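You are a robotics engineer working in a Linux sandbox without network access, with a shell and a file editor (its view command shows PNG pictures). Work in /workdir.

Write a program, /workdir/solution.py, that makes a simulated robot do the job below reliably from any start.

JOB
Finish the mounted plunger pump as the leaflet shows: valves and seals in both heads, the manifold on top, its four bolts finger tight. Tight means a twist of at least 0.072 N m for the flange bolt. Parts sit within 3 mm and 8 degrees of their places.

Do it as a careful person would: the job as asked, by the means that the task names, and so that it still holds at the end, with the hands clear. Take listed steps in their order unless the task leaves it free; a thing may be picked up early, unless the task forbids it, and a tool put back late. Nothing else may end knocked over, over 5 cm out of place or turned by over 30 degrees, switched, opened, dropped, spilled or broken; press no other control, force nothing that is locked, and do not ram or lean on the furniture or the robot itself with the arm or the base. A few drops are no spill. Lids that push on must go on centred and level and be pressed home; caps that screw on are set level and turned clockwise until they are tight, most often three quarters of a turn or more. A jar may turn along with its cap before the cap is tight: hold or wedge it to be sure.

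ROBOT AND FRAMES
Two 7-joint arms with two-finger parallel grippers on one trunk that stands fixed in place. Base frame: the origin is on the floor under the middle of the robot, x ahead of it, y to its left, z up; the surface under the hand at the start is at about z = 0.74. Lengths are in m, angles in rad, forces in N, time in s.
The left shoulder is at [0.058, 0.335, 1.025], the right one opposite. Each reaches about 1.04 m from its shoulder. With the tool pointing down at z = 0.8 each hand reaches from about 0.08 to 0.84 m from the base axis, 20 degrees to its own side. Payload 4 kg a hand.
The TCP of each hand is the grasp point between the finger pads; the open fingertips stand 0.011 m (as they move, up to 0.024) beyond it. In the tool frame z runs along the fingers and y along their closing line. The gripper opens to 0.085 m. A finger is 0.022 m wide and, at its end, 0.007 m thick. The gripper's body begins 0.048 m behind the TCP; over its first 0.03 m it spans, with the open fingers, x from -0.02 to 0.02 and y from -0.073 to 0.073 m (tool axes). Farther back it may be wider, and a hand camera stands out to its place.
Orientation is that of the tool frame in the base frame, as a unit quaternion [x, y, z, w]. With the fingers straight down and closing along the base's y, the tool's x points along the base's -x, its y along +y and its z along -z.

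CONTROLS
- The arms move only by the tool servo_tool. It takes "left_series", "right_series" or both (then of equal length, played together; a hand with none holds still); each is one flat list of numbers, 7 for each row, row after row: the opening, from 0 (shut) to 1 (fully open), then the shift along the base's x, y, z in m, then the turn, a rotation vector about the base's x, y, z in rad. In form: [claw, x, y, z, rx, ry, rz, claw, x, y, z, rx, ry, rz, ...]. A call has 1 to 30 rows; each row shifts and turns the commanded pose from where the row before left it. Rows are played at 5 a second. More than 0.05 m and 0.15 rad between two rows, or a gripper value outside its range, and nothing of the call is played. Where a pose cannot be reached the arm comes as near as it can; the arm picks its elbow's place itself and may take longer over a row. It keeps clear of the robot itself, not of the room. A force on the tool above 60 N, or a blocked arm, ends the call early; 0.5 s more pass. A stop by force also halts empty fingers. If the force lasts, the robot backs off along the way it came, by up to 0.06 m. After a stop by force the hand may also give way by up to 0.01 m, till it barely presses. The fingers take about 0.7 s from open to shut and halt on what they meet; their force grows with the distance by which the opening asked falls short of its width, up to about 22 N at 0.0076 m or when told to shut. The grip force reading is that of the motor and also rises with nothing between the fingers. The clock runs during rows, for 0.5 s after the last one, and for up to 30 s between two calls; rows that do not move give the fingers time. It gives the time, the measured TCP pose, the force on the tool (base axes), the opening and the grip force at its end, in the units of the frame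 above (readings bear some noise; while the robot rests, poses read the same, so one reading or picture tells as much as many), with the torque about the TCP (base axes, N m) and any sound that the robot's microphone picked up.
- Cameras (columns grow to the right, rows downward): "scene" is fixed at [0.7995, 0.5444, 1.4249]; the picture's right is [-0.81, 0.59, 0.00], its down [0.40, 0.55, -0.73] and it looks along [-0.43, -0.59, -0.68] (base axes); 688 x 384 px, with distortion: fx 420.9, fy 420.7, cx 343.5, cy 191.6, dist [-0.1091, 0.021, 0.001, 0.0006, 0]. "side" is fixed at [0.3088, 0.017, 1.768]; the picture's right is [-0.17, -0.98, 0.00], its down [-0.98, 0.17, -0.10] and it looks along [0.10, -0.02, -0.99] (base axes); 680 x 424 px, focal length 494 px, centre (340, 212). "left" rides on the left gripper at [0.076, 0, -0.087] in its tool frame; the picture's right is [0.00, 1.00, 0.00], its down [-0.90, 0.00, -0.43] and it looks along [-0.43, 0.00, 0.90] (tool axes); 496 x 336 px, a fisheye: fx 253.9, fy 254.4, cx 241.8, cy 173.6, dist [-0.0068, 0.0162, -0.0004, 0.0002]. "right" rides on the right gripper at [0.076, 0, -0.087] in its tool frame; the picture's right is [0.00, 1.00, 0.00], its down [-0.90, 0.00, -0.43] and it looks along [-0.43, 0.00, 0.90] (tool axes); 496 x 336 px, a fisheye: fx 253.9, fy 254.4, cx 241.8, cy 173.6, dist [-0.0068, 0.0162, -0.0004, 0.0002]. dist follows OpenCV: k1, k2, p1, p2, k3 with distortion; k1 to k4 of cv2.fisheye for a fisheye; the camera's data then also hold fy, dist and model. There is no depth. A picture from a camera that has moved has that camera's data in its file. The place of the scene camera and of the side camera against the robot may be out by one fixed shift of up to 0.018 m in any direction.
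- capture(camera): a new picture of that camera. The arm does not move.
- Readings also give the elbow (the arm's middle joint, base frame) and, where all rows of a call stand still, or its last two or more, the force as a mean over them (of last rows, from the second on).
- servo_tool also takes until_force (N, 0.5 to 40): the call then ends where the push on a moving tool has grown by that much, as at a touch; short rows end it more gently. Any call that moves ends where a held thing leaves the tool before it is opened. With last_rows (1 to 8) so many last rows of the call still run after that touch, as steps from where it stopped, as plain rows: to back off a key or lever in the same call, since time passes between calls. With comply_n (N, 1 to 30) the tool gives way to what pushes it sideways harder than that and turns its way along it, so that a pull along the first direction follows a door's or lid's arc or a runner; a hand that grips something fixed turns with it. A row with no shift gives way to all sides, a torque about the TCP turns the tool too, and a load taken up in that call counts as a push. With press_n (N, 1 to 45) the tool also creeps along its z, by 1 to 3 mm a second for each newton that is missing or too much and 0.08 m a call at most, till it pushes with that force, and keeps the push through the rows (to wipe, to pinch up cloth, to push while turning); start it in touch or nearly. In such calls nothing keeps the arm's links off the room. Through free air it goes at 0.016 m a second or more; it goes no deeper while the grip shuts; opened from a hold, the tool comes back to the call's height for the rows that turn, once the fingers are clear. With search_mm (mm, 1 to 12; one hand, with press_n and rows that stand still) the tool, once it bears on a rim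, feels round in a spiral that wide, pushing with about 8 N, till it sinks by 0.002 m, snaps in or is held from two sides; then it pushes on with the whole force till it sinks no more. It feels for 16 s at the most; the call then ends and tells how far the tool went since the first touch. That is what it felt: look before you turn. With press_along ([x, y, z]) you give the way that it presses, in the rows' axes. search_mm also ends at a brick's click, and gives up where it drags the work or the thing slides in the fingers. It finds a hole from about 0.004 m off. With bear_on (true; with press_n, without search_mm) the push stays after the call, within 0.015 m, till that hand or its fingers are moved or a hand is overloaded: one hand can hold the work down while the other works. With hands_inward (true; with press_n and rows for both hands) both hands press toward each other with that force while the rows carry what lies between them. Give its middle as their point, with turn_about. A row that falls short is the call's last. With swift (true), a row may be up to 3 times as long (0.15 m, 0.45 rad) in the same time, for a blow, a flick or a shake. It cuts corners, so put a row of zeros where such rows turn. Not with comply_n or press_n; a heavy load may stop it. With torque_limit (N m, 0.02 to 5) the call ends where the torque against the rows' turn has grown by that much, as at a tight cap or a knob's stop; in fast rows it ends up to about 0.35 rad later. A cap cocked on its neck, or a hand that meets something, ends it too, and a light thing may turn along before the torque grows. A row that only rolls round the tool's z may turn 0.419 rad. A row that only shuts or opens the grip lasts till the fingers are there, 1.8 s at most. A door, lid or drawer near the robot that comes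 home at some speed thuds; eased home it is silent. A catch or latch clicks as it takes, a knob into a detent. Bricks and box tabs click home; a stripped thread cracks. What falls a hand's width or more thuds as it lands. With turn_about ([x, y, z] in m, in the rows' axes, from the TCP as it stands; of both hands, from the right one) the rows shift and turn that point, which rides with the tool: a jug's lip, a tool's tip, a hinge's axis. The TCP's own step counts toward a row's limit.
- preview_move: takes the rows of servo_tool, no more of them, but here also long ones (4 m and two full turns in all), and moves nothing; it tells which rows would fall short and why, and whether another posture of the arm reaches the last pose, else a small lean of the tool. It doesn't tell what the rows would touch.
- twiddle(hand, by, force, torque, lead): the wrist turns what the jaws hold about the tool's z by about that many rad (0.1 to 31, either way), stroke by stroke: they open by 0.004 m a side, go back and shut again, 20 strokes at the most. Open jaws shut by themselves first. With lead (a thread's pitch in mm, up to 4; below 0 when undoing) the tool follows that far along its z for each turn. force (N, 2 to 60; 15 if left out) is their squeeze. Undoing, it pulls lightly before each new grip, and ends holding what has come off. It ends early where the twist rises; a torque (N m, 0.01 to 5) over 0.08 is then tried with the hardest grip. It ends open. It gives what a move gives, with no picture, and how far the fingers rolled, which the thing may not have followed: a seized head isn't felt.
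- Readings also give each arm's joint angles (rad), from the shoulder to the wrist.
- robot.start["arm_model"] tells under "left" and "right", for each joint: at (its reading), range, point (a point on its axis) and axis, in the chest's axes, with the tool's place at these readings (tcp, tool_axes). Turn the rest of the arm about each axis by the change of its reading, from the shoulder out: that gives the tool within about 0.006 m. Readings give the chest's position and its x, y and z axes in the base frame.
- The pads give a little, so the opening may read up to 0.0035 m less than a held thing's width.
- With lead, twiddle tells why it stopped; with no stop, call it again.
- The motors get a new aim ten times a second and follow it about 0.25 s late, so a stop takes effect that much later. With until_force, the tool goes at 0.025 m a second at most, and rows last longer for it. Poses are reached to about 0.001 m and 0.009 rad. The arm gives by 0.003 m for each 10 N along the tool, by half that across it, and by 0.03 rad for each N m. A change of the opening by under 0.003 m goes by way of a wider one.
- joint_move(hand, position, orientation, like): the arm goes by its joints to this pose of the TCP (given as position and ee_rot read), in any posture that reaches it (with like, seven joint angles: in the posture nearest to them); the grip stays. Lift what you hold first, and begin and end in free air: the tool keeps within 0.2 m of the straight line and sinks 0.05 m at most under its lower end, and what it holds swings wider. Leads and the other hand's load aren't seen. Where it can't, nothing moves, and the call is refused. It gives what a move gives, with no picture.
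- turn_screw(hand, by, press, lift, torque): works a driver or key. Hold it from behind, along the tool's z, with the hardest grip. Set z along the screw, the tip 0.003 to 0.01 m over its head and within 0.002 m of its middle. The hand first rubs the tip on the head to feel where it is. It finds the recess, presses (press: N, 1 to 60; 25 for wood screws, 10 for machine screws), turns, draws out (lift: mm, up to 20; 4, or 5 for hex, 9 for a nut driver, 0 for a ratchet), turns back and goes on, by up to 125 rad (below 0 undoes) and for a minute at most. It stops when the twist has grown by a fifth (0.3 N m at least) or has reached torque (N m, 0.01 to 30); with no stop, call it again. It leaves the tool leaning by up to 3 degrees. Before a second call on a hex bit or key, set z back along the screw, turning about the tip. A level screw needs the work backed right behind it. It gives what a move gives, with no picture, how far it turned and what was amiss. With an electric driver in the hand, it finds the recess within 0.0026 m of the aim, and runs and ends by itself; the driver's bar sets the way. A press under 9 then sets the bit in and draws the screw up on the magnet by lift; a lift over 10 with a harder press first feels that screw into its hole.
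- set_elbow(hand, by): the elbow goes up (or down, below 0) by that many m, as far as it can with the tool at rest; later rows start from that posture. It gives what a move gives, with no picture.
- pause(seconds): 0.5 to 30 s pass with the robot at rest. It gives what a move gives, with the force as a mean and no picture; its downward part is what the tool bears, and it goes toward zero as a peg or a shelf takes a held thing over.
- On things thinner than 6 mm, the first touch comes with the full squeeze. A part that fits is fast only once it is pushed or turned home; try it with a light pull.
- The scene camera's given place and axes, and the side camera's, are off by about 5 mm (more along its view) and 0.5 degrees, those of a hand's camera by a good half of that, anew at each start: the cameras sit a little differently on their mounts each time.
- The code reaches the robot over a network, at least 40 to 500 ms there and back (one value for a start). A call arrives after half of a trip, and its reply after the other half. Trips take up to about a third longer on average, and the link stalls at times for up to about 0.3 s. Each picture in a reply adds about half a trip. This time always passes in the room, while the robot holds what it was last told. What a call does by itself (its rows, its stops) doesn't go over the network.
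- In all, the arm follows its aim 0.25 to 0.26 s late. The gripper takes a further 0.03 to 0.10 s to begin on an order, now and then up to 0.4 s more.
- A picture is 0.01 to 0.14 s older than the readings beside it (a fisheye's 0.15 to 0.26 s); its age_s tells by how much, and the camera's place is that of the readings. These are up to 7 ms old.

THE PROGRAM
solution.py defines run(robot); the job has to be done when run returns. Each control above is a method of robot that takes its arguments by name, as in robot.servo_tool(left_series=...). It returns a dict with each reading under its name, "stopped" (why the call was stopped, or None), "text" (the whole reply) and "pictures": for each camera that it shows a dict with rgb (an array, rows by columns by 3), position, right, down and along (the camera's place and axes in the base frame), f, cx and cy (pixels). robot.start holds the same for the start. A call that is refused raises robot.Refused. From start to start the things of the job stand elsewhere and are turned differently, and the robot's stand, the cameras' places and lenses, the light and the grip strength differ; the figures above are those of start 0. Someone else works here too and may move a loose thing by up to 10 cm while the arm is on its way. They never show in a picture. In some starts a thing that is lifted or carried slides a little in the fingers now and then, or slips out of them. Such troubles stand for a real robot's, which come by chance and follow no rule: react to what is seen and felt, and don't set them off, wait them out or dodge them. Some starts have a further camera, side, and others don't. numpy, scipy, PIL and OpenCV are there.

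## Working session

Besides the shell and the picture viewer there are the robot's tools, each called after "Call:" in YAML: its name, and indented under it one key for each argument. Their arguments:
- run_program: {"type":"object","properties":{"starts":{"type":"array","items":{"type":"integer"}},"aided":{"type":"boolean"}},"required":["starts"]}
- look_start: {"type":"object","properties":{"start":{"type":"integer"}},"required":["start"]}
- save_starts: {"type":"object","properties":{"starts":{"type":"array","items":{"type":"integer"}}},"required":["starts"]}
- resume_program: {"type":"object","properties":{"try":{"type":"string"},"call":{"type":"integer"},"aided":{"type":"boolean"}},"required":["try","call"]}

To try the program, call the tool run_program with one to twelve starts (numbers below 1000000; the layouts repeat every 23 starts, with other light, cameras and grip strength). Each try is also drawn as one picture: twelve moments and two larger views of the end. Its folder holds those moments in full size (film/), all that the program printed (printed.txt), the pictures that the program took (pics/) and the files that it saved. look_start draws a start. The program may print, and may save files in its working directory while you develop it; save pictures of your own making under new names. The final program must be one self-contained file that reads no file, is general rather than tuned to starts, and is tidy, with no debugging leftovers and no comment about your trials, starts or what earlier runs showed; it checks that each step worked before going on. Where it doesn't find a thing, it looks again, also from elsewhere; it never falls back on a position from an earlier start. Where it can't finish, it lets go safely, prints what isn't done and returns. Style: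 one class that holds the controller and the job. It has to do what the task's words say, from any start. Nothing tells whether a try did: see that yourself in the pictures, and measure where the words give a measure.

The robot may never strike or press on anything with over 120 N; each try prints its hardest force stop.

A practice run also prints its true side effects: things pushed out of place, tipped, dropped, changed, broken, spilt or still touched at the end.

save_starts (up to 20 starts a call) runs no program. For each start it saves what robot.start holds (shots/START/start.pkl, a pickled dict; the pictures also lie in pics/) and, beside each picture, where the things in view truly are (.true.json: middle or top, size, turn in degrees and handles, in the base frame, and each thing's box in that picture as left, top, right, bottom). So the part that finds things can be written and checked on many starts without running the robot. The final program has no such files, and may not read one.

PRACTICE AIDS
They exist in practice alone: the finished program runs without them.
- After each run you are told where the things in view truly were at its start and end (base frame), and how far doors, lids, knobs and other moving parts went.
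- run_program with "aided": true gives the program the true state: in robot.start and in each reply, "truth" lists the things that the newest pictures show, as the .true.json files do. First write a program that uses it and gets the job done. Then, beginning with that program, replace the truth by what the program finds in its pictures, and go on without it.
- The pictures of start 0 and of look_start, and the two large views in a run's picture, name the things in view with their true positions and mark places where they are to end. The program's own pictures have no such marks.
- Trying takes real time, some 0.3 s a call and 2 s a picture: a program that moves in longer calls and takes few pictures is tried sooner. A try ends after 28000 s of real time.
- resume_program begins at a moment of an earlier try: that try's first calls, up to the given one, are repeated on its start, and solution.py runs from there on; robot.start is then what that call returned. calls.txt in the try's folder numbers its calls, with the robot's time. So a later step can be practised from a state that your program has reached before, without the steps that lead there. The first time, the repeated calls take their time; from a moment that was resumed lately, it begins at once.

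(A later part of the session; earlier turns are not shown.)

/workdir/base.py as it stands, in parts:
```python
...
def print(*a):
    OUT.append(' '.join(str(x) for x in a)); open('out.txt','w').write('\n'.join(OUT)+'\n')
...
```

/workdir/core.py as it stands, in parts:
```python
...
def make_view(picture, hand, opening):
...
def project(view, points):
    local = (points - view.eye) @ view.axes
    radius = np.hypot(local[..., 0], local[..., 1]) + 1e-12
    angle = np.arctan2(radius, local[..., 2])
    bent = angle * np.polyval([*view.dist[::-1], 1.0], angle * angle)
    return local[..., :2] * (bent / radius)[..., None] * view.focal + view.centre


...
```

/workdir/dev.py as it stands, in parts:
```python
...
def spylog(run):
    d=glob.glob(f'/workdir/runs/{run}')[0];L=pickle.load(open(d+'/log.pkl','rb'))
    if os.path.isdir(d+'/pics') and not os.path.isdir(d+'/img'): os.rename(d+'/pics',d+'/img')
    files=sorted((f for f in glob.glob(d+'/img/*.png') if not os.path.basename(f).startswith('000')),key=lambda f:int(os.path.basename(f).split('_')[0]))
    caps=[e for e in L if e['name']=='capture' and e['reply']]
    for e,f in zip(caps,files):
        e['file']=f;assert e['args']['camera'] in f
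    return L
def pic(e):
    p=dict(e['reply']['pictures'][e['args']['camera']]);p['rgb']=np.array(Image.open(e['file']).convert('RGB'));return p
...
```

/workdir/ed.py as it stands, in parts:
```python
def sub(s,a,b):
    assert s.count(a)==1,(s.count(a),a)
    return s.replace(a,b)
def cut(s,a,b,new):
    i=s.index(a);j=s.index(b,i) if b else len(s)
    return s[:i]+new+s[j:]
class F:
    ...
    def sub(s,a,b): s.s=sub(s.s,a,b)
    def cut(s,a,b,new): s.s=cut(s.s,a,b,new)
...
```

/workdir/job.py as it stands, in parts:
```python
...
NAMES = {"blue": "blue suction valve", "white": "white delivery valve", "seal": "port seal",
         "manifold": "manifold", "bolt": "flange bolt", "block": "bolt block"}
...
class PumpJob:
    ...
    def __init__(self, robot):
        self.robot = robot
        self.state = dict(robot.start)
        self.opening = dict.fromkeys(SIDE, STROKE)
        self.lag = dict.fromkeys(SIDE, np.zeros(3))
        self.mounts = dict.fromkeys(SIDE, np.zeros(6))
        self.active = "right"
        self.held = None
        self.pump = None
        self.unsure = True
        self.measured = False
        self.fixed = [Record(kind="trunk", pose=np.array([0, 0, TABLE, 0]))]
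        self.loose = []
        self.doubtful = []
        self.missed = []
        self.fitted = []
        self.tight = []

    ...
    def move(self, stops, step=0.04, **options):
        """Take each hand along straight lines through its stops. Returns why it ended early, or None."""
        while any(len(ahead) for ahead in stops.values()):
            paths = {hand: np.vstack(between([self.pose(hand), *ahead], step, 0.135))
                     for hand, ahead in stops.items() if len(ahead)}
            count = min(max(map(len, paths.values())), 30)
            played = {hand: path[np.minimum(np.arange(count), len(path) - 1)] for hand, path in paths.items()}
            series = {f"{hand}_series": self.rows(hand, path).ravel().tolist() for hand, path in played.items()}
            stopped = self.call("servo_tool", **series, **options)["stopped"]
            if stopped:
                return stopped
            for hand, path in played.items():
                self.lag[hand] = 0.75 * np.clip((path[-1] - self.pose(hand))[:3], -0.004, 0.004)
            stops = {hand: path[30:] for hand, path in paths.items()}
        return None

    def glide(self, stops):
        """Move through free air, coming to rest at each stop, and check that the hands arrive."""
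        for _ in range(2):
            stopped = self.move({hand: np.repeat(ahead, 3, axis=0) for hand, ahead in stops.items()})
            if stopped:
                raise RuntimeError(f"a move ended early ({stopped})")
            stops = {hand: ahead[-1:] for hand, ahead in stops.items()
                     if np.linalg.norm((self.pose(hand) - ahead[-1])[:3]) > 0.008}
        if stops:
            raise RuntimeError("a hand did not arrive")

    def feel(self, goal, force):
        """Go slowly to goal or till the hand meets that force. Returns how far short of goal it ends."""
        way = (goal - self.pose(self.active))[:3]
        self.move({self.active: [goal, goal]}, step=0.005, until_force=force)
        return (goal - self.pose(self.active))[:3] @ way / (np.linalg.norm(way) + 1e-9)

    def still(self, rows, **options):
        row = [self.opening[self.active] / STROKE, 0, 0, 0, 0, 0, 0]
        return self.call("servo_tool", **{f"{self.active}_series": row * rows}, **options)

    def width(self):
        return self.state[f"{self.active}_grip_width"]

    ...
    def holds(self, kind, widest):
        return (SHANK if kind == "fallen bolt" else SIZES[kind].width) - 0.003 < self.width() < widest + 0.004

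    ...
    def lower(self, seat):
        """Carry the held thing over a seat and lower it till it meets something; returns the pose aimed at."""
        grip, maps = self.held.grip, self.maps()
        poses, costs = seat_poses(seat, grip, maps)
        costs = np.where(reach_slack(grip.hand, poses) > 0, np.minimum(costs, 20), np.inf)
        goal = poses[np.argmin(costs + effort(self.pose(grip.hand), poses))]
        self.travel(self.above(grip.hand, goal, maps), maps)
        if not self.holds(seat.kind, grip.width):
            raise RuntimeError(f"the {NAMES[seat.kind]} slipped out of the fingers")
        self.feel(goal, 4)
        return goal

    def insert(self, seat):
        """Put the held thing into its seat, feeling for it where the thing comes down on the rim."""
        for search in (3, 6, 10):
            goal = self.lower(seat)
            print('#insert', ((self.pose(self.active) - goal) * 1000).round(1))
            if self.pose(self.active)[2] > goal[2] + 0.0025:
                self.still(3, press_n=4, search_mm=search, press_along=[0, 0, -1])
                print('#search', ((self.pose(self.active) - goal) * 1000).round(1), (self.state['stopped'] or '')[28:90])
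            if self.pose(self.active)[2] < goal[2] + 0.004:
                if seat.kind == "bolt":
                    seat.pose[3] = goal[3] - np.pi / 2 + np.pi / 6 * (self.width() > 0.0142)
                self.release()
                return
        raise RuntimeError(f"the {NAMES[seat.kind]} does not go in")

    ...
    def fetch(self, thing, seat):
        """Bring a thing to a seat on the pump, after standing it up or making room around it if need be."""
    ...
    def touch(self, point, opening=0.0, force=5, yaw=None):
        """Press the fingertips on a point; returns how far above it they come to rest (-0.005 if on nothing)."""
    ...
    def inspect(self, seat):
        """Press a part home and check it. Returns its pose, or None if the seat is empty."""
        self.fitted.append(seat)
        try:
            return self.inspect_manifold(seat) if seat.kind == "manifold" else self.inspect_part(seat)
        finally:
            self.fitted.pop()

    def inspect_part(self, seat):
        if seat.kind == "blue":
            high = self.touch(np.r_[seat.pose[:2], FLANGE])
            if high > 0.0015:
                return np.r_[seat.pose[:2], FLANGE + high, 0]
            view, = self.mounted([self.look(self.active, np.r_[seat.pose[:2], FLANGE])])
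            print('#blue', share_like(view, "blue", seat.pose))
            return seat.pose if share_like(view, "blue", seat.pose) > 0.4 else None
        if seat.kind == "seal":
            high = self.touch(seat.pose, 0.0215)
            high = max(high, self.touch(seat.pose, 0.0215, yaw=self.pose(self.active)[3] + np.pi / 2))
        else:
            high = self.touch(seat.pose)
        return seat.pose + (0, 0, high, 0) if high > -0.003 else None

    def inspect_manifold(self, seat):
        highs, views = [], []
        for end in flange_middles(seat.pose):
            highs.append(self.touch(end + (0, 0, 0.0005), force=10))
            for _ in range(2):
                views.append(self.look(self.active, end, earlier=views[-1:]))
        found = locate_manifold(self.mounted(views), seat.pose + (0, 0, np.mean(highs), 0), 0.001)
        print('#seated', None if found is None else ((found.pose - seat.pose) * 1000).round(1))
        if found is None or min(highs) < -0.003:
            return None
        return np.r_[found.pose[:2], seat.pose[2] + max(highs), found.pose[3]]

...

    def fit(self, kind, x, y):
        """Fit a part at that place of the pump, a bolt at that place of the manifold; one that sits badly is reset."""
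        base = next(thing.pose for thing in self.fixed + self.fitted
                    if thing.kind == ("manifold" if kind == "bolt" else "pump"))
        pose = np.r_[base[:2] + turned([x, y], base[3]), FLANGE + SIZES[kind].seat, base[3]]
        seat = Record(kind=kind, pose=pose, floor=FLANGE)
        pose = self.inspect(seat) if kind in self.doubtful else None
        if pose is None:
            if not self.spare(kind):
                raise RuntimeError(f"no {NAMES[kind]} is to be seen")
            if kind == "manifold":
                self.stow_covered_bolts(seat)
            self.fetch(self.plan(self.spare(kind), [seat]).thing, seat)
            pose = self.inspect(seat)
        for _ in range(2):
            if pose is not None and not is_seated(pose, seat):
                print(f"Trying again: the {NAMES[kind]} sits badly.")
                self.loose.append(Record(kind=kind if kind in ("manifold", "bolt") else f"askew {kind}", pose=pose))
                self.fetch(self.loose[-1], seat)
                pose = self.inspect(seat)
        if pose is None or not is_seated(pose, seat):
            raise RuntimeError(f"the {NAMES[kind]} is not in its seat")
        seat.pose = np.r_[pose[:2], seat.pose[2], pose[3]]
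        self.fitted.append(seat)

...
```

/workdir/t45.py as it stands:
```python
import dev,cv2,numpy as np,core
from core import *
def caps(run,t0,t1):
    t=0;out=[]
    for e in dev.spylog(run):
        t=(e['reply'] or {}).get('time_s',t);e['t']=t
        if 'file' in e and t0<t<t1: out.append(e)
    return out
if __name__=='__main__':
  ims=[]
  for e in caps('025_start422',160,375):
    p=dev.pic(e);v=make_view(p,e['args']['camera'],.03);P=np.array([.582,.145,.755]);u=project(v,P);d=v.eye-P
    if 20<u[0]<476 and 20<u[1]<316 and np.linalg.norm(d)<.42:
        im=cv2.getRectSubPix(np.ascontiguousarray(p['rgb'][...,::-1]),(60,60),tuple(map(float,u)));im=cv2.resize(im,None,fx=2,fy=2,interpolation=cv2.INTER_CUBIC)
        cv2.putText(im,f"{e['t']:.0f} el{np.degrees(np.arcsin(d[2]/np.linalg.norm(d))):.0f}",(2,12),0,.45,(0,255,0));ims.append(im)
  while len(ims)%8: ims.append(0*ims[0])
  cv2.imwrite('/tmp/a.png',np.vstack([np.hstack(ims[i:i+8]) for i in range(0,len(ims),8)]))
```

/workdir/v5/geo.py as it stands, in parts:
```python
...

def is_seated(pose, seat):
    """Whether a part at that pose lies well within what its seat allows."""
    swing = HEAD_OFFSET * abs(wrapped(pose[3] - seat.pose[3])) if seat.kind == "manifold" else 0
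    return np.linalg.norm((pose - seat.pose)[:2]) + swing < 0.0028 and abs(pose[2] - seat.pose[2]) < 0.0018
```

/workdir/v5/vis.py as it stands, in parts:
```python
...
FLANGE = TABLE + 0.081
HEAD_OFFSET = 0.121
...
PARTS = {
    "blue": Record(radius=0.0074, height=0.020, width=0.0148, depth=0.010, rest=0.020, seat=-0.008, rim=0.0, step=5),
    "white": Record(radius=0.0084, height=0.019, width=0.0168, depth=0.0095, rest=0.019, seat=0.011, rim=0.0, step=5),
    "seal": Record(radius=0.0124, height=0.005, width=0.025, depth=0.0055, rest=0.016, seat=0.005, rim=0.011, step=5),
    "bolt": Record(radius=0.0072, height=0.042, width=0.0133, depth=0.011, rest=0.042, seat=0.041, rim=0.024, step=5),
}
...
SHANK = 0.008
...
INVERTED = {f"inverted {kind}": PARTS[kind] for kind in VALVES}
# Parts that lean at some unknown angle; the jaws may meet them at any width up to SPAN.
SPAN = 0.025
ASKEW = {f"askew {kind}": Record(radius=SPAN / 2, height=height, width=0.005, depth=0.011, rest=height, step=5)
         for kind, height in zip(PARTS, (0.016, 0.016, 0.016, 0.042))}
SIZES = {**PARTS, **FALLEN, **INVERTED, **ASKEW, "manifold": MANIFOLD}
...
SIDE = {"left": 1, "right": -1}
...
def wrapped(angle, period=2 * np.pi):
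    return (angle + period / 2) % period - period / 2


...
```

```bash
cd /workdir && sed -n '/\[  4[3-9][0-9]/,/Trouble/p' runs/026_start438/out.txt | cut -c1-200 | head -30; python3 lv.py 026_start438 445 575 | grep -v capture | cut -c1-260; python3 - <<'EOF'
import dev,cv2,numpy as np
from core import *
from t45 import caps
ims=[]
for e in caps('026_start448',370,380):
    p=dev.pic(e);v=make_view(p,e['args']['camera'],.03);u=project(v,np.array([.525,.021,.826]))
    im=cv2.getRectSubPix(np.ascontiguousarray(p['rgb'][...,::-1]),(120,120),tuple(map(float,u)));ims.append(cv2.resize(im,None,fx=4,fy=4,interpolation=cv2.INTER_CUBIC))
cv2.imwrite('/tmp/a.png',np.hstack(ims))
EOF
```

```text
[  431.2] #touch -0.0
[  437.4] #touch -0.3
[  453.2] #located manifold (array([0.6062, 0.1935, 0.7639, 5.2381]), array([-0.4, -0.8, -0.1]), 'manifold')
[  453.2] #plan manifold 0.89 [ 0.573  0.174  0.75  -2.616 -0.14 ] right t-0.140 t-1.571 o0.038 d0.014 w0.015 s0.000 o0.029 c0.698
[  461.0] #at pick [-1.   0.2 -0.6 -2.5 -2.1] 0.0147
[  467.9] #insert [-0.4  0.4  2.1  3.2 -9. ]
[  474.2] #touch -0.3
[  491.7] #touch 5.4
[  495.9] #seated [-0.7  1.   1.   5.2]
[  495.9] Trying again: the manifold sits badly.
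[  506.3] #located manifold (array([6.737e-01, 1.000e-04, 8.504e-01, 6.400e-03]), array([-0.1, -0.3, -0.1]), 'manifold')
[  506.3] #plan manifold 0.82 [ 0.674 -0.038  0.836 -1.564 -0.14 ] right t-0.140 t-1.571 o0.038 d0.014 w0.015 s0.000 o0.029 c0.698
[  513.5] #at pick [-0.5  1.6 -1.3 -5.1 -3.3] 0.0148
[  517.5] #insert [-0.6  0.3  3.4  2.   5.2]
[  534.5] #search [-0.1  1.   6.1  6.7 -3.4] 
[  538.1] #insert [ 1.   0.8  8.2 -3.6  2.4]
[  544.3] #search [ -0.6  -1.4   9.1 -19.6  -2. ] ): it sank and bears again, or is held from two sides; the com
[  547.6] #insert [ 0.9 -3.1 17.3  1.5  0.9]
[  565.0] #search [ 2.  -2.1 16.   1.6 -0.5] 
[  565.0] Trouble: the manifold does not go in.
183 446.4 move<glide<travel<park<tak l n18 [348.4 449.5 981.1] [60.3  0.1] w21.9 g0 F[-0.5  0.6  0.3] T[ 1.  3. -2.] 
184 450.7 move<glide<travel<look<loc r n17 [427.   93.1 832.3] [-150.     0.1] w21.7 g0 F[ 0.6 -0.6 -0.4] T[ 2. -1.  0.] 
186 453.2 move<glide<travel<look<loc r n8 [626.1 203.6 811.8] [-150.   -14.5] w21.7 g0 F[ 1.   0.3 -0.3] T[-3.  0.  0.] 
188 455.2 move<glide<hover<pick<carr r n3 [627.1 203.6 813.2] [-150.   -14.5] w21.7 g0 F[-0.8 -0.3  0.8] T[-1. -1. -3.] 
189 456.6 move<glide<travel<hover<pi r n4 [575.1 174.3 803.5] [-150.    -8.1] w29.7 g0 F[ 0.5 -0.1  0.5] T[ 0. -1. -1.] 
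191 460.0 move<feel<pick<carry<fetch r n12 [572.1 174.7 749.1] [-150.    -8.1] w29.7 g0 F[-0.2 -0.6 -0.3] T[0. 0. 0.] 
192 461.0 still<set_opening<pick<car r n1 [572.3 174.7 749.3] [-150.    -8.1] w14.7 g22 F[ 0.3 -0.4  0. ] T[ 2.  3. -7.] 
193 466.1 move<glide<travel<lower<in r n21 [673.8 -40.6 851.6] [-89.9  -7.7] w14.7 g21 F[-0.2 -0.1 -4.7] T[-4. -2. -2.] 
194 467.9 move<feel<lower<insert<car r n6 [674.1 -39.  832.6] [-89.8  -8.5] w14.7 g22 F[ 0.3 -1.4 -1.2] T[18.  3.  9.] 
195 469.3 still<set_opening<release< r n1 [674.2 -39.1 831.4] [-89.8  -8. ] w21.3 g0 F[ 0.4 -0.5 -0.5] T[0. 2. 4.] 
196 470.9 move<glide<hover<touch<ins r n3 [675.3 -38.1 860.7] [-89.8  -8.1] w21.3 g0 F[-0.4 -0.2  0.2] T[-1.  0. -2.] 
197 472.6 move<glide<travel<hover<to r n5 [ 673.1 -121.7  856.4] [-89.8  -0. ] w0.0 g16 F[-0.6  0.8  0.4] T[ 0. -1. -2.] 
198 474.2 move<feel<touch<inspect_ma r n5 [ 673.1 -122.   845.1] [-89.7  -0.2] w0.0 g12 F[-3.  -1.3  7.6] T[8. 8. 3.] 
199 478.0 move<glide<travel<look<ins r n15 [ 675.2 -208.   881.9] [-89.8  -0. ] w0.0 g17 F[-0.6 -0.3  0.2] T[-2. -1.  0.] 
201 480.5 move<glide<travel<look<ins r n7 [ 718.  -147.8  868.2] [-89.8   0.1] w0.0 g16 F[ 1. -1.  0.] T[-1.  1. -4.] 
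203 485.3 move<glide<travel<park<tak r n18 [ 350.7 -447.1  980.5] [-89.8   0.1] w0.0 g16 F[-0.7  0.6  0.8] T[ 0. -1. -2.] 
204 486.6 move<glide<hover<touch<ins l n3 [348.5 449.1 982.1] [60.3  0.1] w21.9 g0 F[-0.2  0.1  0.5] T[ 3. -3. -3.] 
205 490.1 move<glide<travel<hover<to l n14 [677.7 123.  858.1] [60.3  0.1] w0.0 g18 F[0.  0.2 0.2] T[ 3. -1. -1.] 
206 491.7 move<feel<touch<inspect_ma l n5 [678.4 123.3 850.1] [60.5  0.6] w0.0 g18 F[0.4 0.3 0.2] T[ 0.  3. -3.] in row 5 (left hand): the force on the tool changed by
207 494.1 move<glide<travel<look<ins l n8 [715.7 192.1 882.6] [60.5  0.1] w0.0 g18 F[ 0.1 -0.2 -0.5] T[ 2. -4.  0.] 
209 495.9 move<glide<travel<look<ins l n4 [651.1 167.8 868.7] [60.7 -0.3] w0.0 g18 F[ 0.2 -0.7  0.1] T[3. 0. 2.] 
211 500.1 move<glide<travel<park<tak l n13 [346.5 451.1 982.5] [60.5  0.1] w0.0 g18 F[ 0.3 -0.6  0. ] T[-2.  0. -3.] 
212 503.5 move<glide<travel<look<loc r n13 [ 674.2 -203.   917.7] [-89.8   0.1] w0.0 g16 F[-0.1  0.4  0. ] T[-5. -2.  2.] 
214 506.3 move<glide<travel<look<loc r n9 [621.3  34.2 912.7] [-89.7  -0.2] w0.0 g16 F[ 0.1 -0.6  0.2] T[ 0. -1.  2.] 
216 508.1 move<glide<hover<pick<carr r n3 [622.6  32.9 914.5] [-89.7  -0.2] w0.0 g16 F[0.2 0.3 0.4] T[-1.  0. -1.] 
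217 509.7 move<glide<travel<hover<pi r n5 [674.5 -37.6 867.5] [-89.4  -7.8] w28.9 g0 F[ 0.3  0.  -1.7] T[-1.  2.  0.] 
219 512.3 move<feel<pick<carry<fetch r n8 [672.9 -36.2 834.7] [-90.   -8.3] w28.9 g0 F[-0.3 -0.6 -0.6] T[-2.  0.  1.] 
220 513.5 still<set_opening<pick<car r n1 [673.4 -36.3 835. ] [-89.9  -8.2] w14.8 g21 F[ 1.3 -0.4  0.4] T[ 0. -5.  2.] 
221 515.5 move<glide<travel<lower<in r n6 [673.4 -36.1 852.4] [-90.   -8.3] w14.8 g22 F[-0.6  0.2 -5. ] T[-2.  3. -1.] 
222 517.5 move<feel<lower<insert<car r n6 [674.  -36.7 833.1] [-89.9  -7.7] w14.8 g22 F[-0.3  0.1 -2.2] T[-2. -8.  3.] in row 6 (right hand): the force on the tool changed b
223 534.5 still<insert<carry<fetch<f r n3 [674.4 -36.  835.7] [-89.6  -8.2] w14.8 g22 F[-0.3  1.2 -0.8] T[ 2.  1. -8.] 
224 536.4 move<glide<travel<lower<in r n6 [674.7 -36.9 853.4] [-91.1  -8.1] w14.4 g22 F[ 0.   0.9 -4.5] T[4. 5. 6.] 
225 538.1 move<feel<lower<insert<car r n6 [675.6 -36.2 837.9] [-90.2  -7.9] w14.4 g21 F[-0.4 -0.2 -3. ] T[ 0. -1. -1.] in row 5 (right hand): the force on the tool changed b
226 544.3 still<insert<carry<fetch<f r n3 [674.  -38.4 838.7] [-91.2  -8.1] w14.1 g22 F[ 1.8  1.2 -1.5] T[ 3. -1.  0.] in row 3 (right hand): it sank and bears again, or is 
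227 546.3 move<glide<travel<lower<in r n6 [674.4 -38.9 853.7] [-90.1  -7.8] w12.8 g22 F[-0.2  0.  -3.9] T[ 3. -1.  2.] 
228 547.6 move<feel<lower<insert<car r n6 [675.4 -40.1 847. ] [-89.9  -7.9] w0.3 g18 F[ 0.1 -0.3  1.2] T[-2.  0.  1.] in row 4 (right hand): the held thing left the tool; t
229 565.0 still<insert<carry<fetch<f r n3 [676.5 -39.1 845.7] [-89.9  -8. ] w0.3 g17 F[-3.2  0.4  3.5] T[-5.  9.  0.] 
230 566.6 still<set_opening<put_down r n1 [676.5 -39.3 845.6] [-90.1  -7.8] w8.1 g0 F[ 0.5  0.  -0.2] T[ 2. -1. -1.] 
231 570.5 move<glide<travel<park<ove r n16 [ 354.  -450.8  979.1] [-89.9  -0.2] w8.1 g0 F[0.6 0.7 0.1] T[ 1. -2. -1.] 
232 574.3 move<overview<survey<persi l n12 [ 498.   329.  1025.3] [8.5 0. ] w33.9 g0 F[ 0.5 -0.1  0.2] T[-2.  0. -3.] 
```

View /tmp/a.png

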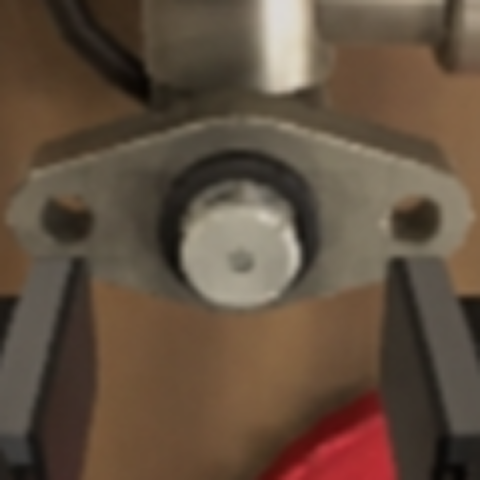

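```bash
cd /workdir && cat > t47.py <<'EOF'
import dev,glob,sys,numpy as np,collections
np.set_printoptions(precision=1,suppress=True,linewidth=200)
E=collections.defaultdict(list)
for d in sorted(glob.glob('runs/02[46]_*')):
    L=dev.spylog(d[5:]);st=dict(L[0]['reply']);lag={h:np.zeros(3) for h in('left','right')};prev={'left':'','right':''}
    for e in L[1:]:
        r=e['reply'] or {};a=e['args']
        if e['name']=='servo_tool':
          for h in lag:
            if h+'_series' not in a: continue
            R=np.reshape(a[h+'_series'],(-1,7));w=e['who'].split('<')
            if w[0]=='move' and not r['stopped']:
                err=np.add(st[h+'_position'],lag[h])+R[:,1:4].sum(0)-r[h+'_position']
                lag[h]=.75*np.clip(err,-.004,.004)
                if len(R)<30 and w[1] in('glide','feel'): E[w[1],prev[h]].append(np.linalg.norm(err[:2])*1000)
                if prev[h]=='search open': print(d[5:],e['n'],err*1000)
                prev[h]='long' if len(R)==30 else ''
            elif 'search_mm' in a:
                prev[h]='search stopped' if r['stopped'] else 'search open'
                if not r['stopped'] and '448' in d: print(r['text'])
            elif r['stopped']: prev[h]='stopped'
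        if r.get('stopped'): lag={h:np.zeros(3) for h in lag}
        if e['name']=='joint_move': lag[a['hand']]=np.zeros(3)
        st.update(r)
for k,v in E.items(): print(k,len(v),np.percentile(v,[50,90,99,100]))
EOF
python3 t47.py
```

```text
024_start406 189 [ 0.7 -2.3  0.5]
026_start438 224 [-0.2 -0.1  0.3]
026_start438 231 [-4.   0.9  0.9]
left joints allow a turn about the tool's z of: [1.92, -5.585]
the left tool went since the first touch: [-0.001, 0.0019, 0.0001]
026_start448 150 [-0.7 -6.   2.9]
('glide', '') 2187 [0.9 2.  3.6 5.6]
('feel', '') 492 [0.7 1.4 2.  2.3]
('glide', 'stopped') 415 [0.8 1.9 3.9 5.2]
('glide', 'search stopped') 52 [0.8 1.7 2.3 2.3]
('glide', 'long') 10 [1.2 1.8 2.4 2.5]
('glide', 'search open') 4 [3.3 5.5 6.  6.1]
('feel', 'long') 2 [1.1 1.2 1.2 1.2]
```

```bash
cd /workdir && python3 - <<'EOF'
import glob,re
for d in sorted(glob.glob('runs/02[0-6]_*')):
    try: L=open(d+'/out.txt').read().split('\n')
    except: continue
    out=[];on=False
    for l in L:
        if '#plan' in l: on='#plan manifold' in l
        if on and re.search('#insert|#search|#touch|#seated|Trouble',l): out.append(re.sub(r' +',' ',l[10:].split(']')[0]).replace('#','')[:40])
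    if out: print(d[5:],' | '.join(out))
EOF
```

```text
020_start300 insert [-0.4 0.9 0.3 6.4 0.9 | touch -0.8 | touch -0.4 | seated [-0.3 1. -0. 2. 
020_start323 insert [-0.2 -0.3 0. 0. 2.4 | touch -0.4 | touch -0.7 | seated [ 0.6 0.1 0.2 -1.8
021_start345 insert [ 1.7 0.7 4.9 1.7 -1.4 | search [-0.5 -2.1 -0.1 -4. -7.1 | touch -0.6 | touch -0.5 | seated [-0.1 -2.1 -0.6 0.4
021_start348 insert [-0.2 0.5 0.3 -2.1 2.4 | touch -0.9 | touch -0.6 | seated [ 1. 0. -0.2 0.5
021_start350 insert [-0.2 -0.3 0.7 -2.8 -4.2 | touch -0.7 | touch -1.0 | seated [-1. -0.6 0.1 2.8
021_start351 insert [ 0.5 -0. 0.1 -5.1 -8.5 | touch -0.8 | touch -0.8 | seated [ 0.6 0.8 -0.4 -6.8
021_start352 insert [-0.2 -0.6 3.1 0.4 5.7 | search [ 0.9 0.6 2.8 -6.6 -0.  | touch -0.8 | touch -0.6 | seated [ 0.6 1.9 -0.5 -3.9
021_start353 insert [-1.7 2.5 9. -2.5 -2.8 | search [-0.9 -0.3 3.7 -2.5 -2.8 | touch -0.8 | touch -0.6 | seated [-1.3 0.7 -0. -2.4
021_start354 insert [-1.9 -0.1 0.5 0.4 -7.1 | touch -0.9 | touch -0.7 | seated [-1.3 0.3 -0.1 0.5
021_start355 insert [ 0.2 -0. 4.4 -1.5 -12.7 | search [-1.4 -1.9 0.4 7. 2.8 | touch -0.4 | touch -0.5 | seated [-0.9 -1.6 -0. 1. 
021_start356 insert [-0.3 -0.7 0.3 -1.5 -1.4 | touch -0.6 | touch -0.4 | seated [-0.1 -0.4 0.3 1.6
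021_start362 insert [ 2.2 0. 4.8 4.6 -1.4 | search [-2.8 1.3 0.4 -4. -5.7 | touch -0.9 | touch -0.7 | seated [-2.3 -0.1 -0.2 -2.9
024_start403 insert [ 1. -0.1 4.3 -7.5 7.1 | search [ -0.6 -1. -0.1 -7.5 -11.3 | touch -0.9 | touch -0.7 | seated [-0.1 -1.9 0.4 -4. 
024_start404 insert [ 0.5 0.7 4.8 1.2 -1.4 | search [ 0.1 -3.5 -0.4 -5.9 1.4 | touch -0.7 | touch -0.7 | seated [ 0.3 -1.8 -0.1 -0.4
024_start405 insert [ 0.9 -0. -0.1 2.3 1.4 | touch -0.6 | touch -0.6 | seated [ 0.7 1.2 -0.6 4.3
024_start406 insert [ 0.6 -1.1 5.1 1.1 -2.8 | search [1.5 1.5 0. 1.1 8.5 | touch -0.7 | touch -0.7 | seated [ 1.4 -0. -0.4 1. 
024_start407 insert [-0.6 0.3 3.1 -1.6 -9.9 | search [-1.9 -0.9 -0.2 -3.1 -2.8 | touch -0.9 | touch -0.9 | seated [-1.4 -0.7 -0.9 -1. 
024_start409 Trouble: the right hand did not arrive ( | insert [ 0.1 -0.6 0.2 3.4 0.  | touch -0.8 | touch -0.7 | seated [-0.5 -0.4 -0. 2.9
024_start410 insert [1.1 0.9 3.1 2.2 7.1 | search [-1. 0.8 -0.1 -6.3 5.6 | touch -0.8 | touch -0.5 | seated [-1.6 0.8 0.1 -1.2
024_start411 insert [ 1. 0.3 5. -2.1 1.4 | search [-2. 0.5 0.1 3.6 -4.3 | touch -0.5 | touch -0.5 | seated [-1.5 0.8 -0.6 1.8
024_start412 insert [-0.1 -1.1 -0.1 -2.6 1.4 | touch -0.8 | touch -0.6 | seated [-0.2 -1.2 -0.5 -4.7
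024_start413 insert [ 0.6 0.5 -0.1 3. 1.4 | touch -0.7 | touch -0.8 | seated [-0. 0.7 -0.2 6.3
025_start414 insert [ 0.2 0.2 -0.2 4.3 0.  | touch -0.9 | touch -0.6 | seated [-0.3 0.1 -0.5 4.9
025_start416 insert [ 0.4 -0.1 3.3 -3.9 8.5 | search [ 1.2 -1.2 3.4 7.4 12.7 | touch -0.1 | touch 7.5 | seated [ 1.1 -1.6 1.3 -1.1 | insert [-0.2 -0.2 11.1 -3.9 -1.4 | search [ 1.6 1.5 7.5 1.8 -8.5 | insert [0.6 0.7 8.1 1.8 4.2 | search [ 1.2 3. 12.9 13.1 2.8 | Trouble: the manifold slipped out of the | touch -0.6 | touch -0.5 | seated [ 0.7 1.8 0.1 -0.3 | touch -5.7
025_start433 insert [-0.5 -0.5 -0. -1.2 0.  | touch -0.7 | touch -0.6 | seated [-1. -0.2 -0.6 -2.7
026_start437 insert [ 0.2 0.3 0.1 2. -7.1 | touch -0.7 | touch -0.6 | seated [ 0.2 0.6 -0.7 5.3
026_start438 insert [-0.4 0.4 2.1 3.2 -9.  | touch -0.3 | touch 5.4 | seated [-0.7 1. 1. 5.2 | insert [-0.6 0.3 3.4 2. 5.2 | search [-0.1 1. 6.1 6.7 -3.4 | insert [ 1. 0.8 8.2 -3.6 2.4 | search [ -0.6 -1.4 9.1 -19.6 -2.  | insert [ 0.9 -3.1 17.3 1.5 0.9 | search [ 2. -2.1 16. 1.6 -0.5 | Trouble: the manifold does not go in. | touch -0.9 | touch -0.7 | seated [ 0.4 -0.5 0.1 7.5
026_start439 insert [ 0.2 -0. 2.6 -1.9 -2.8 | search [-1.1 -3.2 0.2 -4.7 1.4 | touch -0.7 | touch -0.9 | seated [-0.4 -1.5 -0.9 -1.9
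026_start440 Trouble: a move ended early (stopped in  | insert [-0.4 -0. -0.1 -0. 0.5 | touch -0.6 | touch -0.6 | seated [-0.4 0.4 -1.3 3.5
026_start441 insert [ 0.1 -0.1 -0.2 1. 1.4 | touch -0.7 | touch -0.6 | seated [ 1.2 0.1 -0.2 1.1
026_start442 insert [ 0. 0.1 0.3 0.9 -5.7 | touch -0.8 | touch -0.7 | seated [-0.7 0.3 -0.9 1.9
026_start443 insert [-0.1 -0.6 -0.1 -7.1 -1.4 | touch -0.8 | touch -0.7 | seated [-0. -0.4 -0. -6.5
026_start448 insert [-0.5 0.3 3.1 -4.8 7.1 | search [ -0.7 -1. -0.4 -14.7 -8.5 | touch -0.3 | touch -0.7 | seated [-0.1 -1.4 -0. -8.9
026_start451 insert [ 1. 0.6 1.8 -3.3 -7.1 | touch -0.4 | touch 4.5 | seated [ 1.1 -0.4 2.3 -3.4 | insert [ 0.1 -0. 3.9 -3.3 -1.4 | search [ 0.1 0.3 2.1 30.7 2.9 | touch -0.7 | touch -0.8 | seated [ 0.2 0.1 -0.3 15.4
026_start454 insert [-0.5 0.6 0.1 2.3 -1.4 | touch -0.7 | touch -0.8 | seated [-0.6 0. -0.2 1.7
```

```bash
cd /workdir && grep -E "#plan|#touch|#strokes" runs/026_start443/out.txt | cut -c11-60 | tr '\n' ';' | cut -c1-1800; echo; grep -A14 "the held thing left" runs/026_start440/out.txt | cut -c1-170; grep -B3 "the held thing left" runs/026_start440/out.txt | cut -c1-170
```

```text
#plan blue 0.08 [ 0.353  0.007  0.75  -1.745  0.  ;#touch 0.0;#plan blue 0.08 [0.538 0.148 0.75  1.745 0.   ] le;#touch -0.1;#plan white 0.88 [ 0.591  0.436  0.75   1.745 -0.1;#touch -0.2;#plan white 0.08 [0.371 0.277 0.75  2.443 0.   ] l;#touch -0.3;#plan seal 2.63 [ 0.58   0.246  0.747  2.094 -0.14;#touch -0.2;#touch 0.0;#plan seal 1.1 [0.587 0.291 0.751 3.406 0.   ] lef;#touch -0.2;#touch -0.1;#plan manifold 0.35 [ 0.417 -0.038  0.75   1.573  ;#touch -0.8;#touch -0.7;#plan bolt 0.1 [ 0.523 -0.174  0.771 -1.213  0.   ;#touch -0.3;#plan bolt 0.1 [ 0.48  -0.132  0.771 -1.95   0.   ;#touch -0.1;#plan bolt 2.92 [ 0.611 -0.239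  0.775 -2.192 -0.26;#touch -0.1;#plan bolt 3.76 [ 0.482 -0.034  0.771  0.078  0.26;#touch -0.2;#strokes right [ 0.651 -0.122  0.856 -0.181  0.   ;#touch 0.5;#strokes right [ 0.597 -0.122  0.856 -0.879  0.   ;#touch 0.3;#strokes left [0.653 0.12  0.856 4.008 0.   ] 3.14;#touch 0.6;#strokes left [0.598 0.12  0.856 3.31  0.   ] 3.14;#touch 0.4;

[  363.1] Trouble: a move ended early (stopped in row 7 (left hand): the held thing left the tool; the commanded pose is now the measured one).
[  391.1] # block [0.4554 0.0493 0.768  0.    ] 0.85
[  391.1] # dish [0.4464 0.6478 0.753  0.    ] 0.57
[  391.1] #manifold [ 0.3504  0.3433  0.764  -0.2443] 0.44
[  391.1] #parts bolt [0.602 0.04 ] 0.70 bolt [0.565 0.135] 0.70 bolt [0.468 0.214] 0.67 bolt [0.372 0.018] 0.66
[  391.1] #parts bolt [0.602 0.04 ] 0.70 bolt [0.565 0.135] 0.70 bolt [0.468 0.214] 0.67 bolt [0.372 0.018] 0.66
[  426.2] #located manifold (array([ 0.3509,  0.3451,  0.7639, -0.2437]), array([ 0.6,  1.8, -0.1]), 'manifold')
[  426.2] #plan manifold 1.47 [0.34  0.3   0.75  1.327 0.14 ] left t0.140 t1.571 o-0.046 d0.014 w0.015 s0.000 o0.029 c1.178
[  436.7] #at pick [ 0.   1.  -0.2 -0.6 -0.2] 0.0146
[  443.0] #insert [-0.4 -0.  -0.1 -0.   0.5]
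[  449.5] #touch -0.6
[  458.5] #touch -0.6
[  462.9] #seated [-0.4  0.4 -1.3  3.5]
[  475.0] #located bolt (array([0.6014, 0.0398, 0.782 , 0.4754]), array([-0.7,  0. , -1. ]), 'bolt')
[  475.0] #plan bolt 0.11 [0.601 0.04  0.771 2.046 0.   ] left t0.000 t1.571 o0.000 d0.011 w0.013 s0.000 o0.027 c0.000
[  351.7] #located manifold (array([ 0.3479,  0.3463,  0.7639, -0.2334]), array([ 0.5,  1.5, -0.1]), 'manifold')
[  351.7] #plan manifold 1.47 [0.337 0.302 0.75  1.337 0.14 ] left t0.140 t1.571 o-0.046 d0.014 w0.015 s0.000 o0.029 c1.178
[  360.9] #at pick [-0.4  0.1  0.1  2.   1.1] 0.0147
[  363.1] Trouble: a move ended early (stopped in row 7 (left hand): the held thing left the tool; the commanded pose is now the measured one).
```

View /workdir/runs/026_start443/film.png

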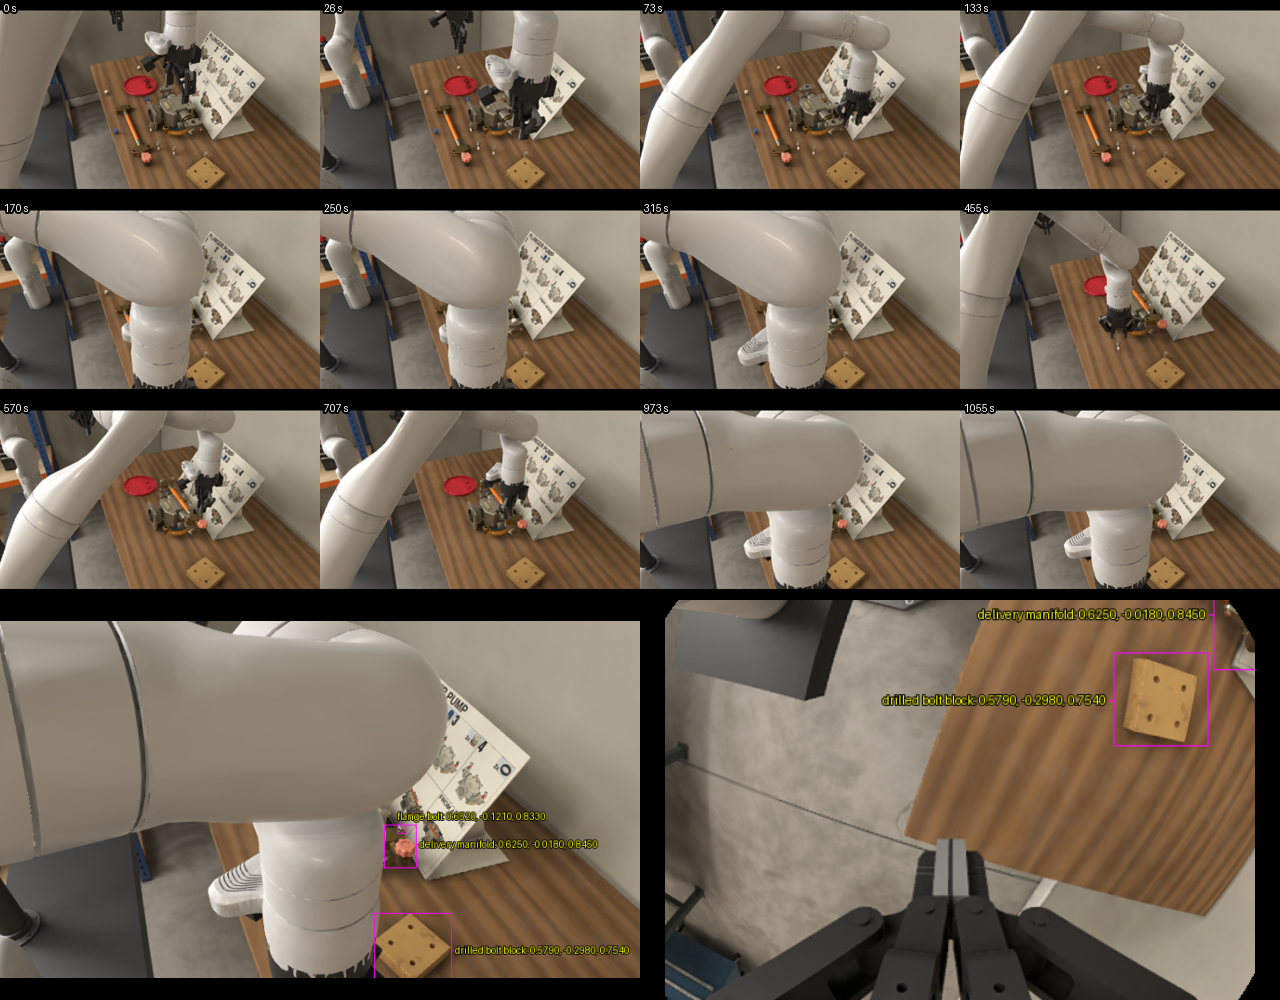

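```bash
cd /workdir && cat > /tmp/e.py <<'EOF'
import sys; sys.path.insert(0,'/workdir')
from ed import F
with F('job.py') as f:
    f.sub("""        self.mounts = dict.fromkeys(SIDE, np.zeros(6))
""","""        self.aim_known = True
        self.mounts = dict.fromkeys(SIDE, np.zeros(6))
""")
    f.sub("""                self.lag[hand] = 0.75 * np.clip((path[-1] - self.pose(hand))[:3], -0.004, 0.004)
""","""                self.lag[hand] = 0.75 * self.aim_known * np.clip((path[-1] - self.pose(hand))[:3], -0.004, 0.004)
            self.aim_known = True
""")
    f.sub("""    def width(self):
""","""    def search(self, millimetres):
        \"\"\"Press down and feel round for a hole. A search that runs out leaves the hand's aim astray.\"\"\"
        self.aim_known = bool(self.still(3, press_n=4, search_mm=millimetres, press_along=[0, 0, -1])["stopped"])

    def width(self):
""")
    f.sub("""        if not self.holds(seat.kind, grip.width):
            raise RuntimeError(f"the {NAMES[seat.kind]} slipped out of the fingers")
        self.feel(goal, 4)
        return goal
""","""        if self.holds(seat.kind, grip.width):
            self.feel(goal, 4)
        if not self.holds(seat.kind, grip.width):
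            raise RuntimeError(f"the {NAMES[seat.kind]} slipped out of the fingers")
        return goal
""")
    f.sub("""        for search in (3, 6, 10):
""","""        home, caught = (0.0014, 0.0065) if seat.kind == "manifold" else (0.0025, 0.004)
        for millimetres in (3, 6, 10):
""")
    f.sub("goal[2] + 0.0025:\n                self.still(3, press_n=4, search_mm=search, press_along=[0, 0, -1])","goal[2] + home:\n                self.search(millimetres)")
    f.sub("[2] < goal[2] + 0.004:","[2] < goal[2] + caught:")
    f.sub("""        if seat.kind == "seal":
            high = self.touch(seat.pose, 0.0215)
            high = max(high, self.touch(seat.pose, 0.0215, yaw=self.pose(self.active)[3] + np.pi / 2))
        else:
            high = self.touch(seat.pose)
        return seat.pose + (0, 0, high, 0) if high > -0.003 else None
""","""        highs = [self.touch(seat.pose, 0.0215 if seat.kind == "seal" else 0.0)]
        if seat.kind == "seal":
            highs.append(self.touch(seat.pose, 0.0215, yaw=self.pose(self.active)[3] + np.pi / 2))
        return seat.pose + (0, 0, max(highs), 0) if min(highs) > -0.003 else None
""")
    f.sub("self.touch(end + (0, 0, 0.0005), force=10)","self.touch(end, force=10)")
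    f.sub("seat.pose[2] + max(highs), found.pose[3]]","seat.pose[2] + np.mean(highs), found.pose[3]]")
    f.cut("        for _ in range(2):\n            if pose is not None and not is_seated","        if pose is None or not is_seated",'''        for resetting in (False, True, True):
            if pose is not None and not is_seated(pose, seat):
                if resetting:
                    self.reset(pose, seat)
                pose = self.inspect(seat)
''')
    f.sub('''    def fit(self, kind, x, y):
''','''    def reset(self, pose, seat):
        """Take a part that sits badly at that pose off its seat and fit it again."""
        print(f"Trying again: the {NAMES[seat.kind]} sits badly.")
        part = Record(kind=seat.kind, pose=pose.copy())
        if seat.kind not in ("manifold", "bolt"):
            part.kind = f"askew {seat.kind}"
            part.pose[2] = max(pose[2], FLANGE + ASKEW[part.kind].depth + 0.001)
        self.loose.append(part)
        self.fetch(part, seat)

    def fit(self, kind, x, y):
''')
with F('geo.py') as f:
    f.cut('def is_seated(','    swing = ','''def is_seated(pose, seat):
    """Whether a part at that pose lies well within what its seat allows; the manifold may be up at one end only."""
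''')
    f.sub('''    swing = HEAD_OFFSET * abs(wrapped(pose[3] - seat.pose[3])) if seat.kind == "manifold" else 0
    return np.linalg.norm((pose - seat.pose)[:2]) + swing < 0.0028 and abs(pose[2] - seat.pose[2]) < 0.0018''',
'''    aside, high = np.linalg.norm((pose - seat.pose)[:2]), pose[2] - seat.pose[2]
    if seat.kind == "manifold":
        aside, high = aside + HEAD_OFFSET * abs(wrapped(pose[3] - seat.pose[3])), 2 * high
    return aside < 0.0028 and high < 0.0018''')
with F('vis.py') as f:
    f.sub('''# Parts that lean at some unknown angle; the jaws may meet them at any width up to SPAN.
SPAN = 0.025
ASKEW = {f"askew {kind}": Record(radius=SPAN / 2, height=height, width=0.005, depth=0.011, rest=height, step=5)
         for kind, height in zip(PARTS, (0.016, 0.016, 0.016, 0.042))}''',
'''# Parts that lean at some unknown angle; the jaws may meet them at anything from their width up to SPAN.
SPAN = 0.025
ASKEW = {f"askew {kind}": Record(radius=SPAN / 2, height=height, width=width, depth=0.011, rest=height, step=5)
         for kind, height, width in zip(PARTS, (0.016, 0.016, 0.016, 0.042), (0.014, 0.016, 0.022, SHANK))}''')
EOF
python3 /tmp/e.py && sh mk.sh && grep -n "def fit" -A26 job.py; grep -h "#seated" runs/02*/out.txt | sed 's/.*\[//; s/\]//' | awk '{d=sqrt($1*$1+$2*$2)+.121*($4<0?-$4:$4); printf "%.1f ", d}'
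```

```text
601:    def fit(self, kind, x, y):
602-        """Fit a part at that place of the pump, a bolt at that place of the manifold; one that sits badly is reset."""
603-        base = next(thing.pose for thing in self.fixed + self.fitted
604-                    if thing.kind == ("manifold" if kind == "bolt" else "pump"))
605-        pose = np.r_[base[:2] + turned([x, y], base[3]), FLANGE + SIZES[kind].seat, base[3]]
606-        seat = Record(kind=kind, pose=pose, floor=FLANGE)
607-        pose = self.inspect(seat) if kind in self.doubtful else None
608-        if pose is None:
609-            if not self.spare(kind):
610-                raise RuntimeError(f"no {NAMES[kind]} is to be seen")
611-            if kind == "manifold":
612-                self.stow_covered_bolts(seat)
613-            self.fetch(self.plan(self.spare(kind), [seat]).thing, seat)
614-            pose = self.inspect(seat)
615-        for resetting in (False, True, True):
616-            if pose is not None and not is_seated(pose, seat):
617-                if resetting:
618-                    self.reset(pose, seat)
619-                pose = self.inspect(seat)
620-        if pose is None or not is_seated(pose, seat):
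621-            raise RuntimeError(f"the {NAMES[kind]} is not in its seat")
622-        seat.pose = np.r_[pose[:2], seat.pose[2], pose[3]]
623-        self.fitted.append(seat)
624-
625-    def screw_down(self, bolt):
626-        """Turn a bolt clockwise, stroke by stroke, till two grips in a row meet the twist of a tight bolt."""
627-        plan = plan_strokes(bolt, self.maps(bolt))
1.3 0.8 2.2 1.1 1.5 1.8 2.5 1.8 1.4 2.0 0.6 2.7 2.4 1.9 1.9 1.5 1.7 1.0 1.9 1.9 1.8 1.5 0.9 2.1 2.0 1.3 1.3 1.8 1.5 1.8 1.0 1.3 1.0 1.2 2.5 1.6 2.1 0.8 
```

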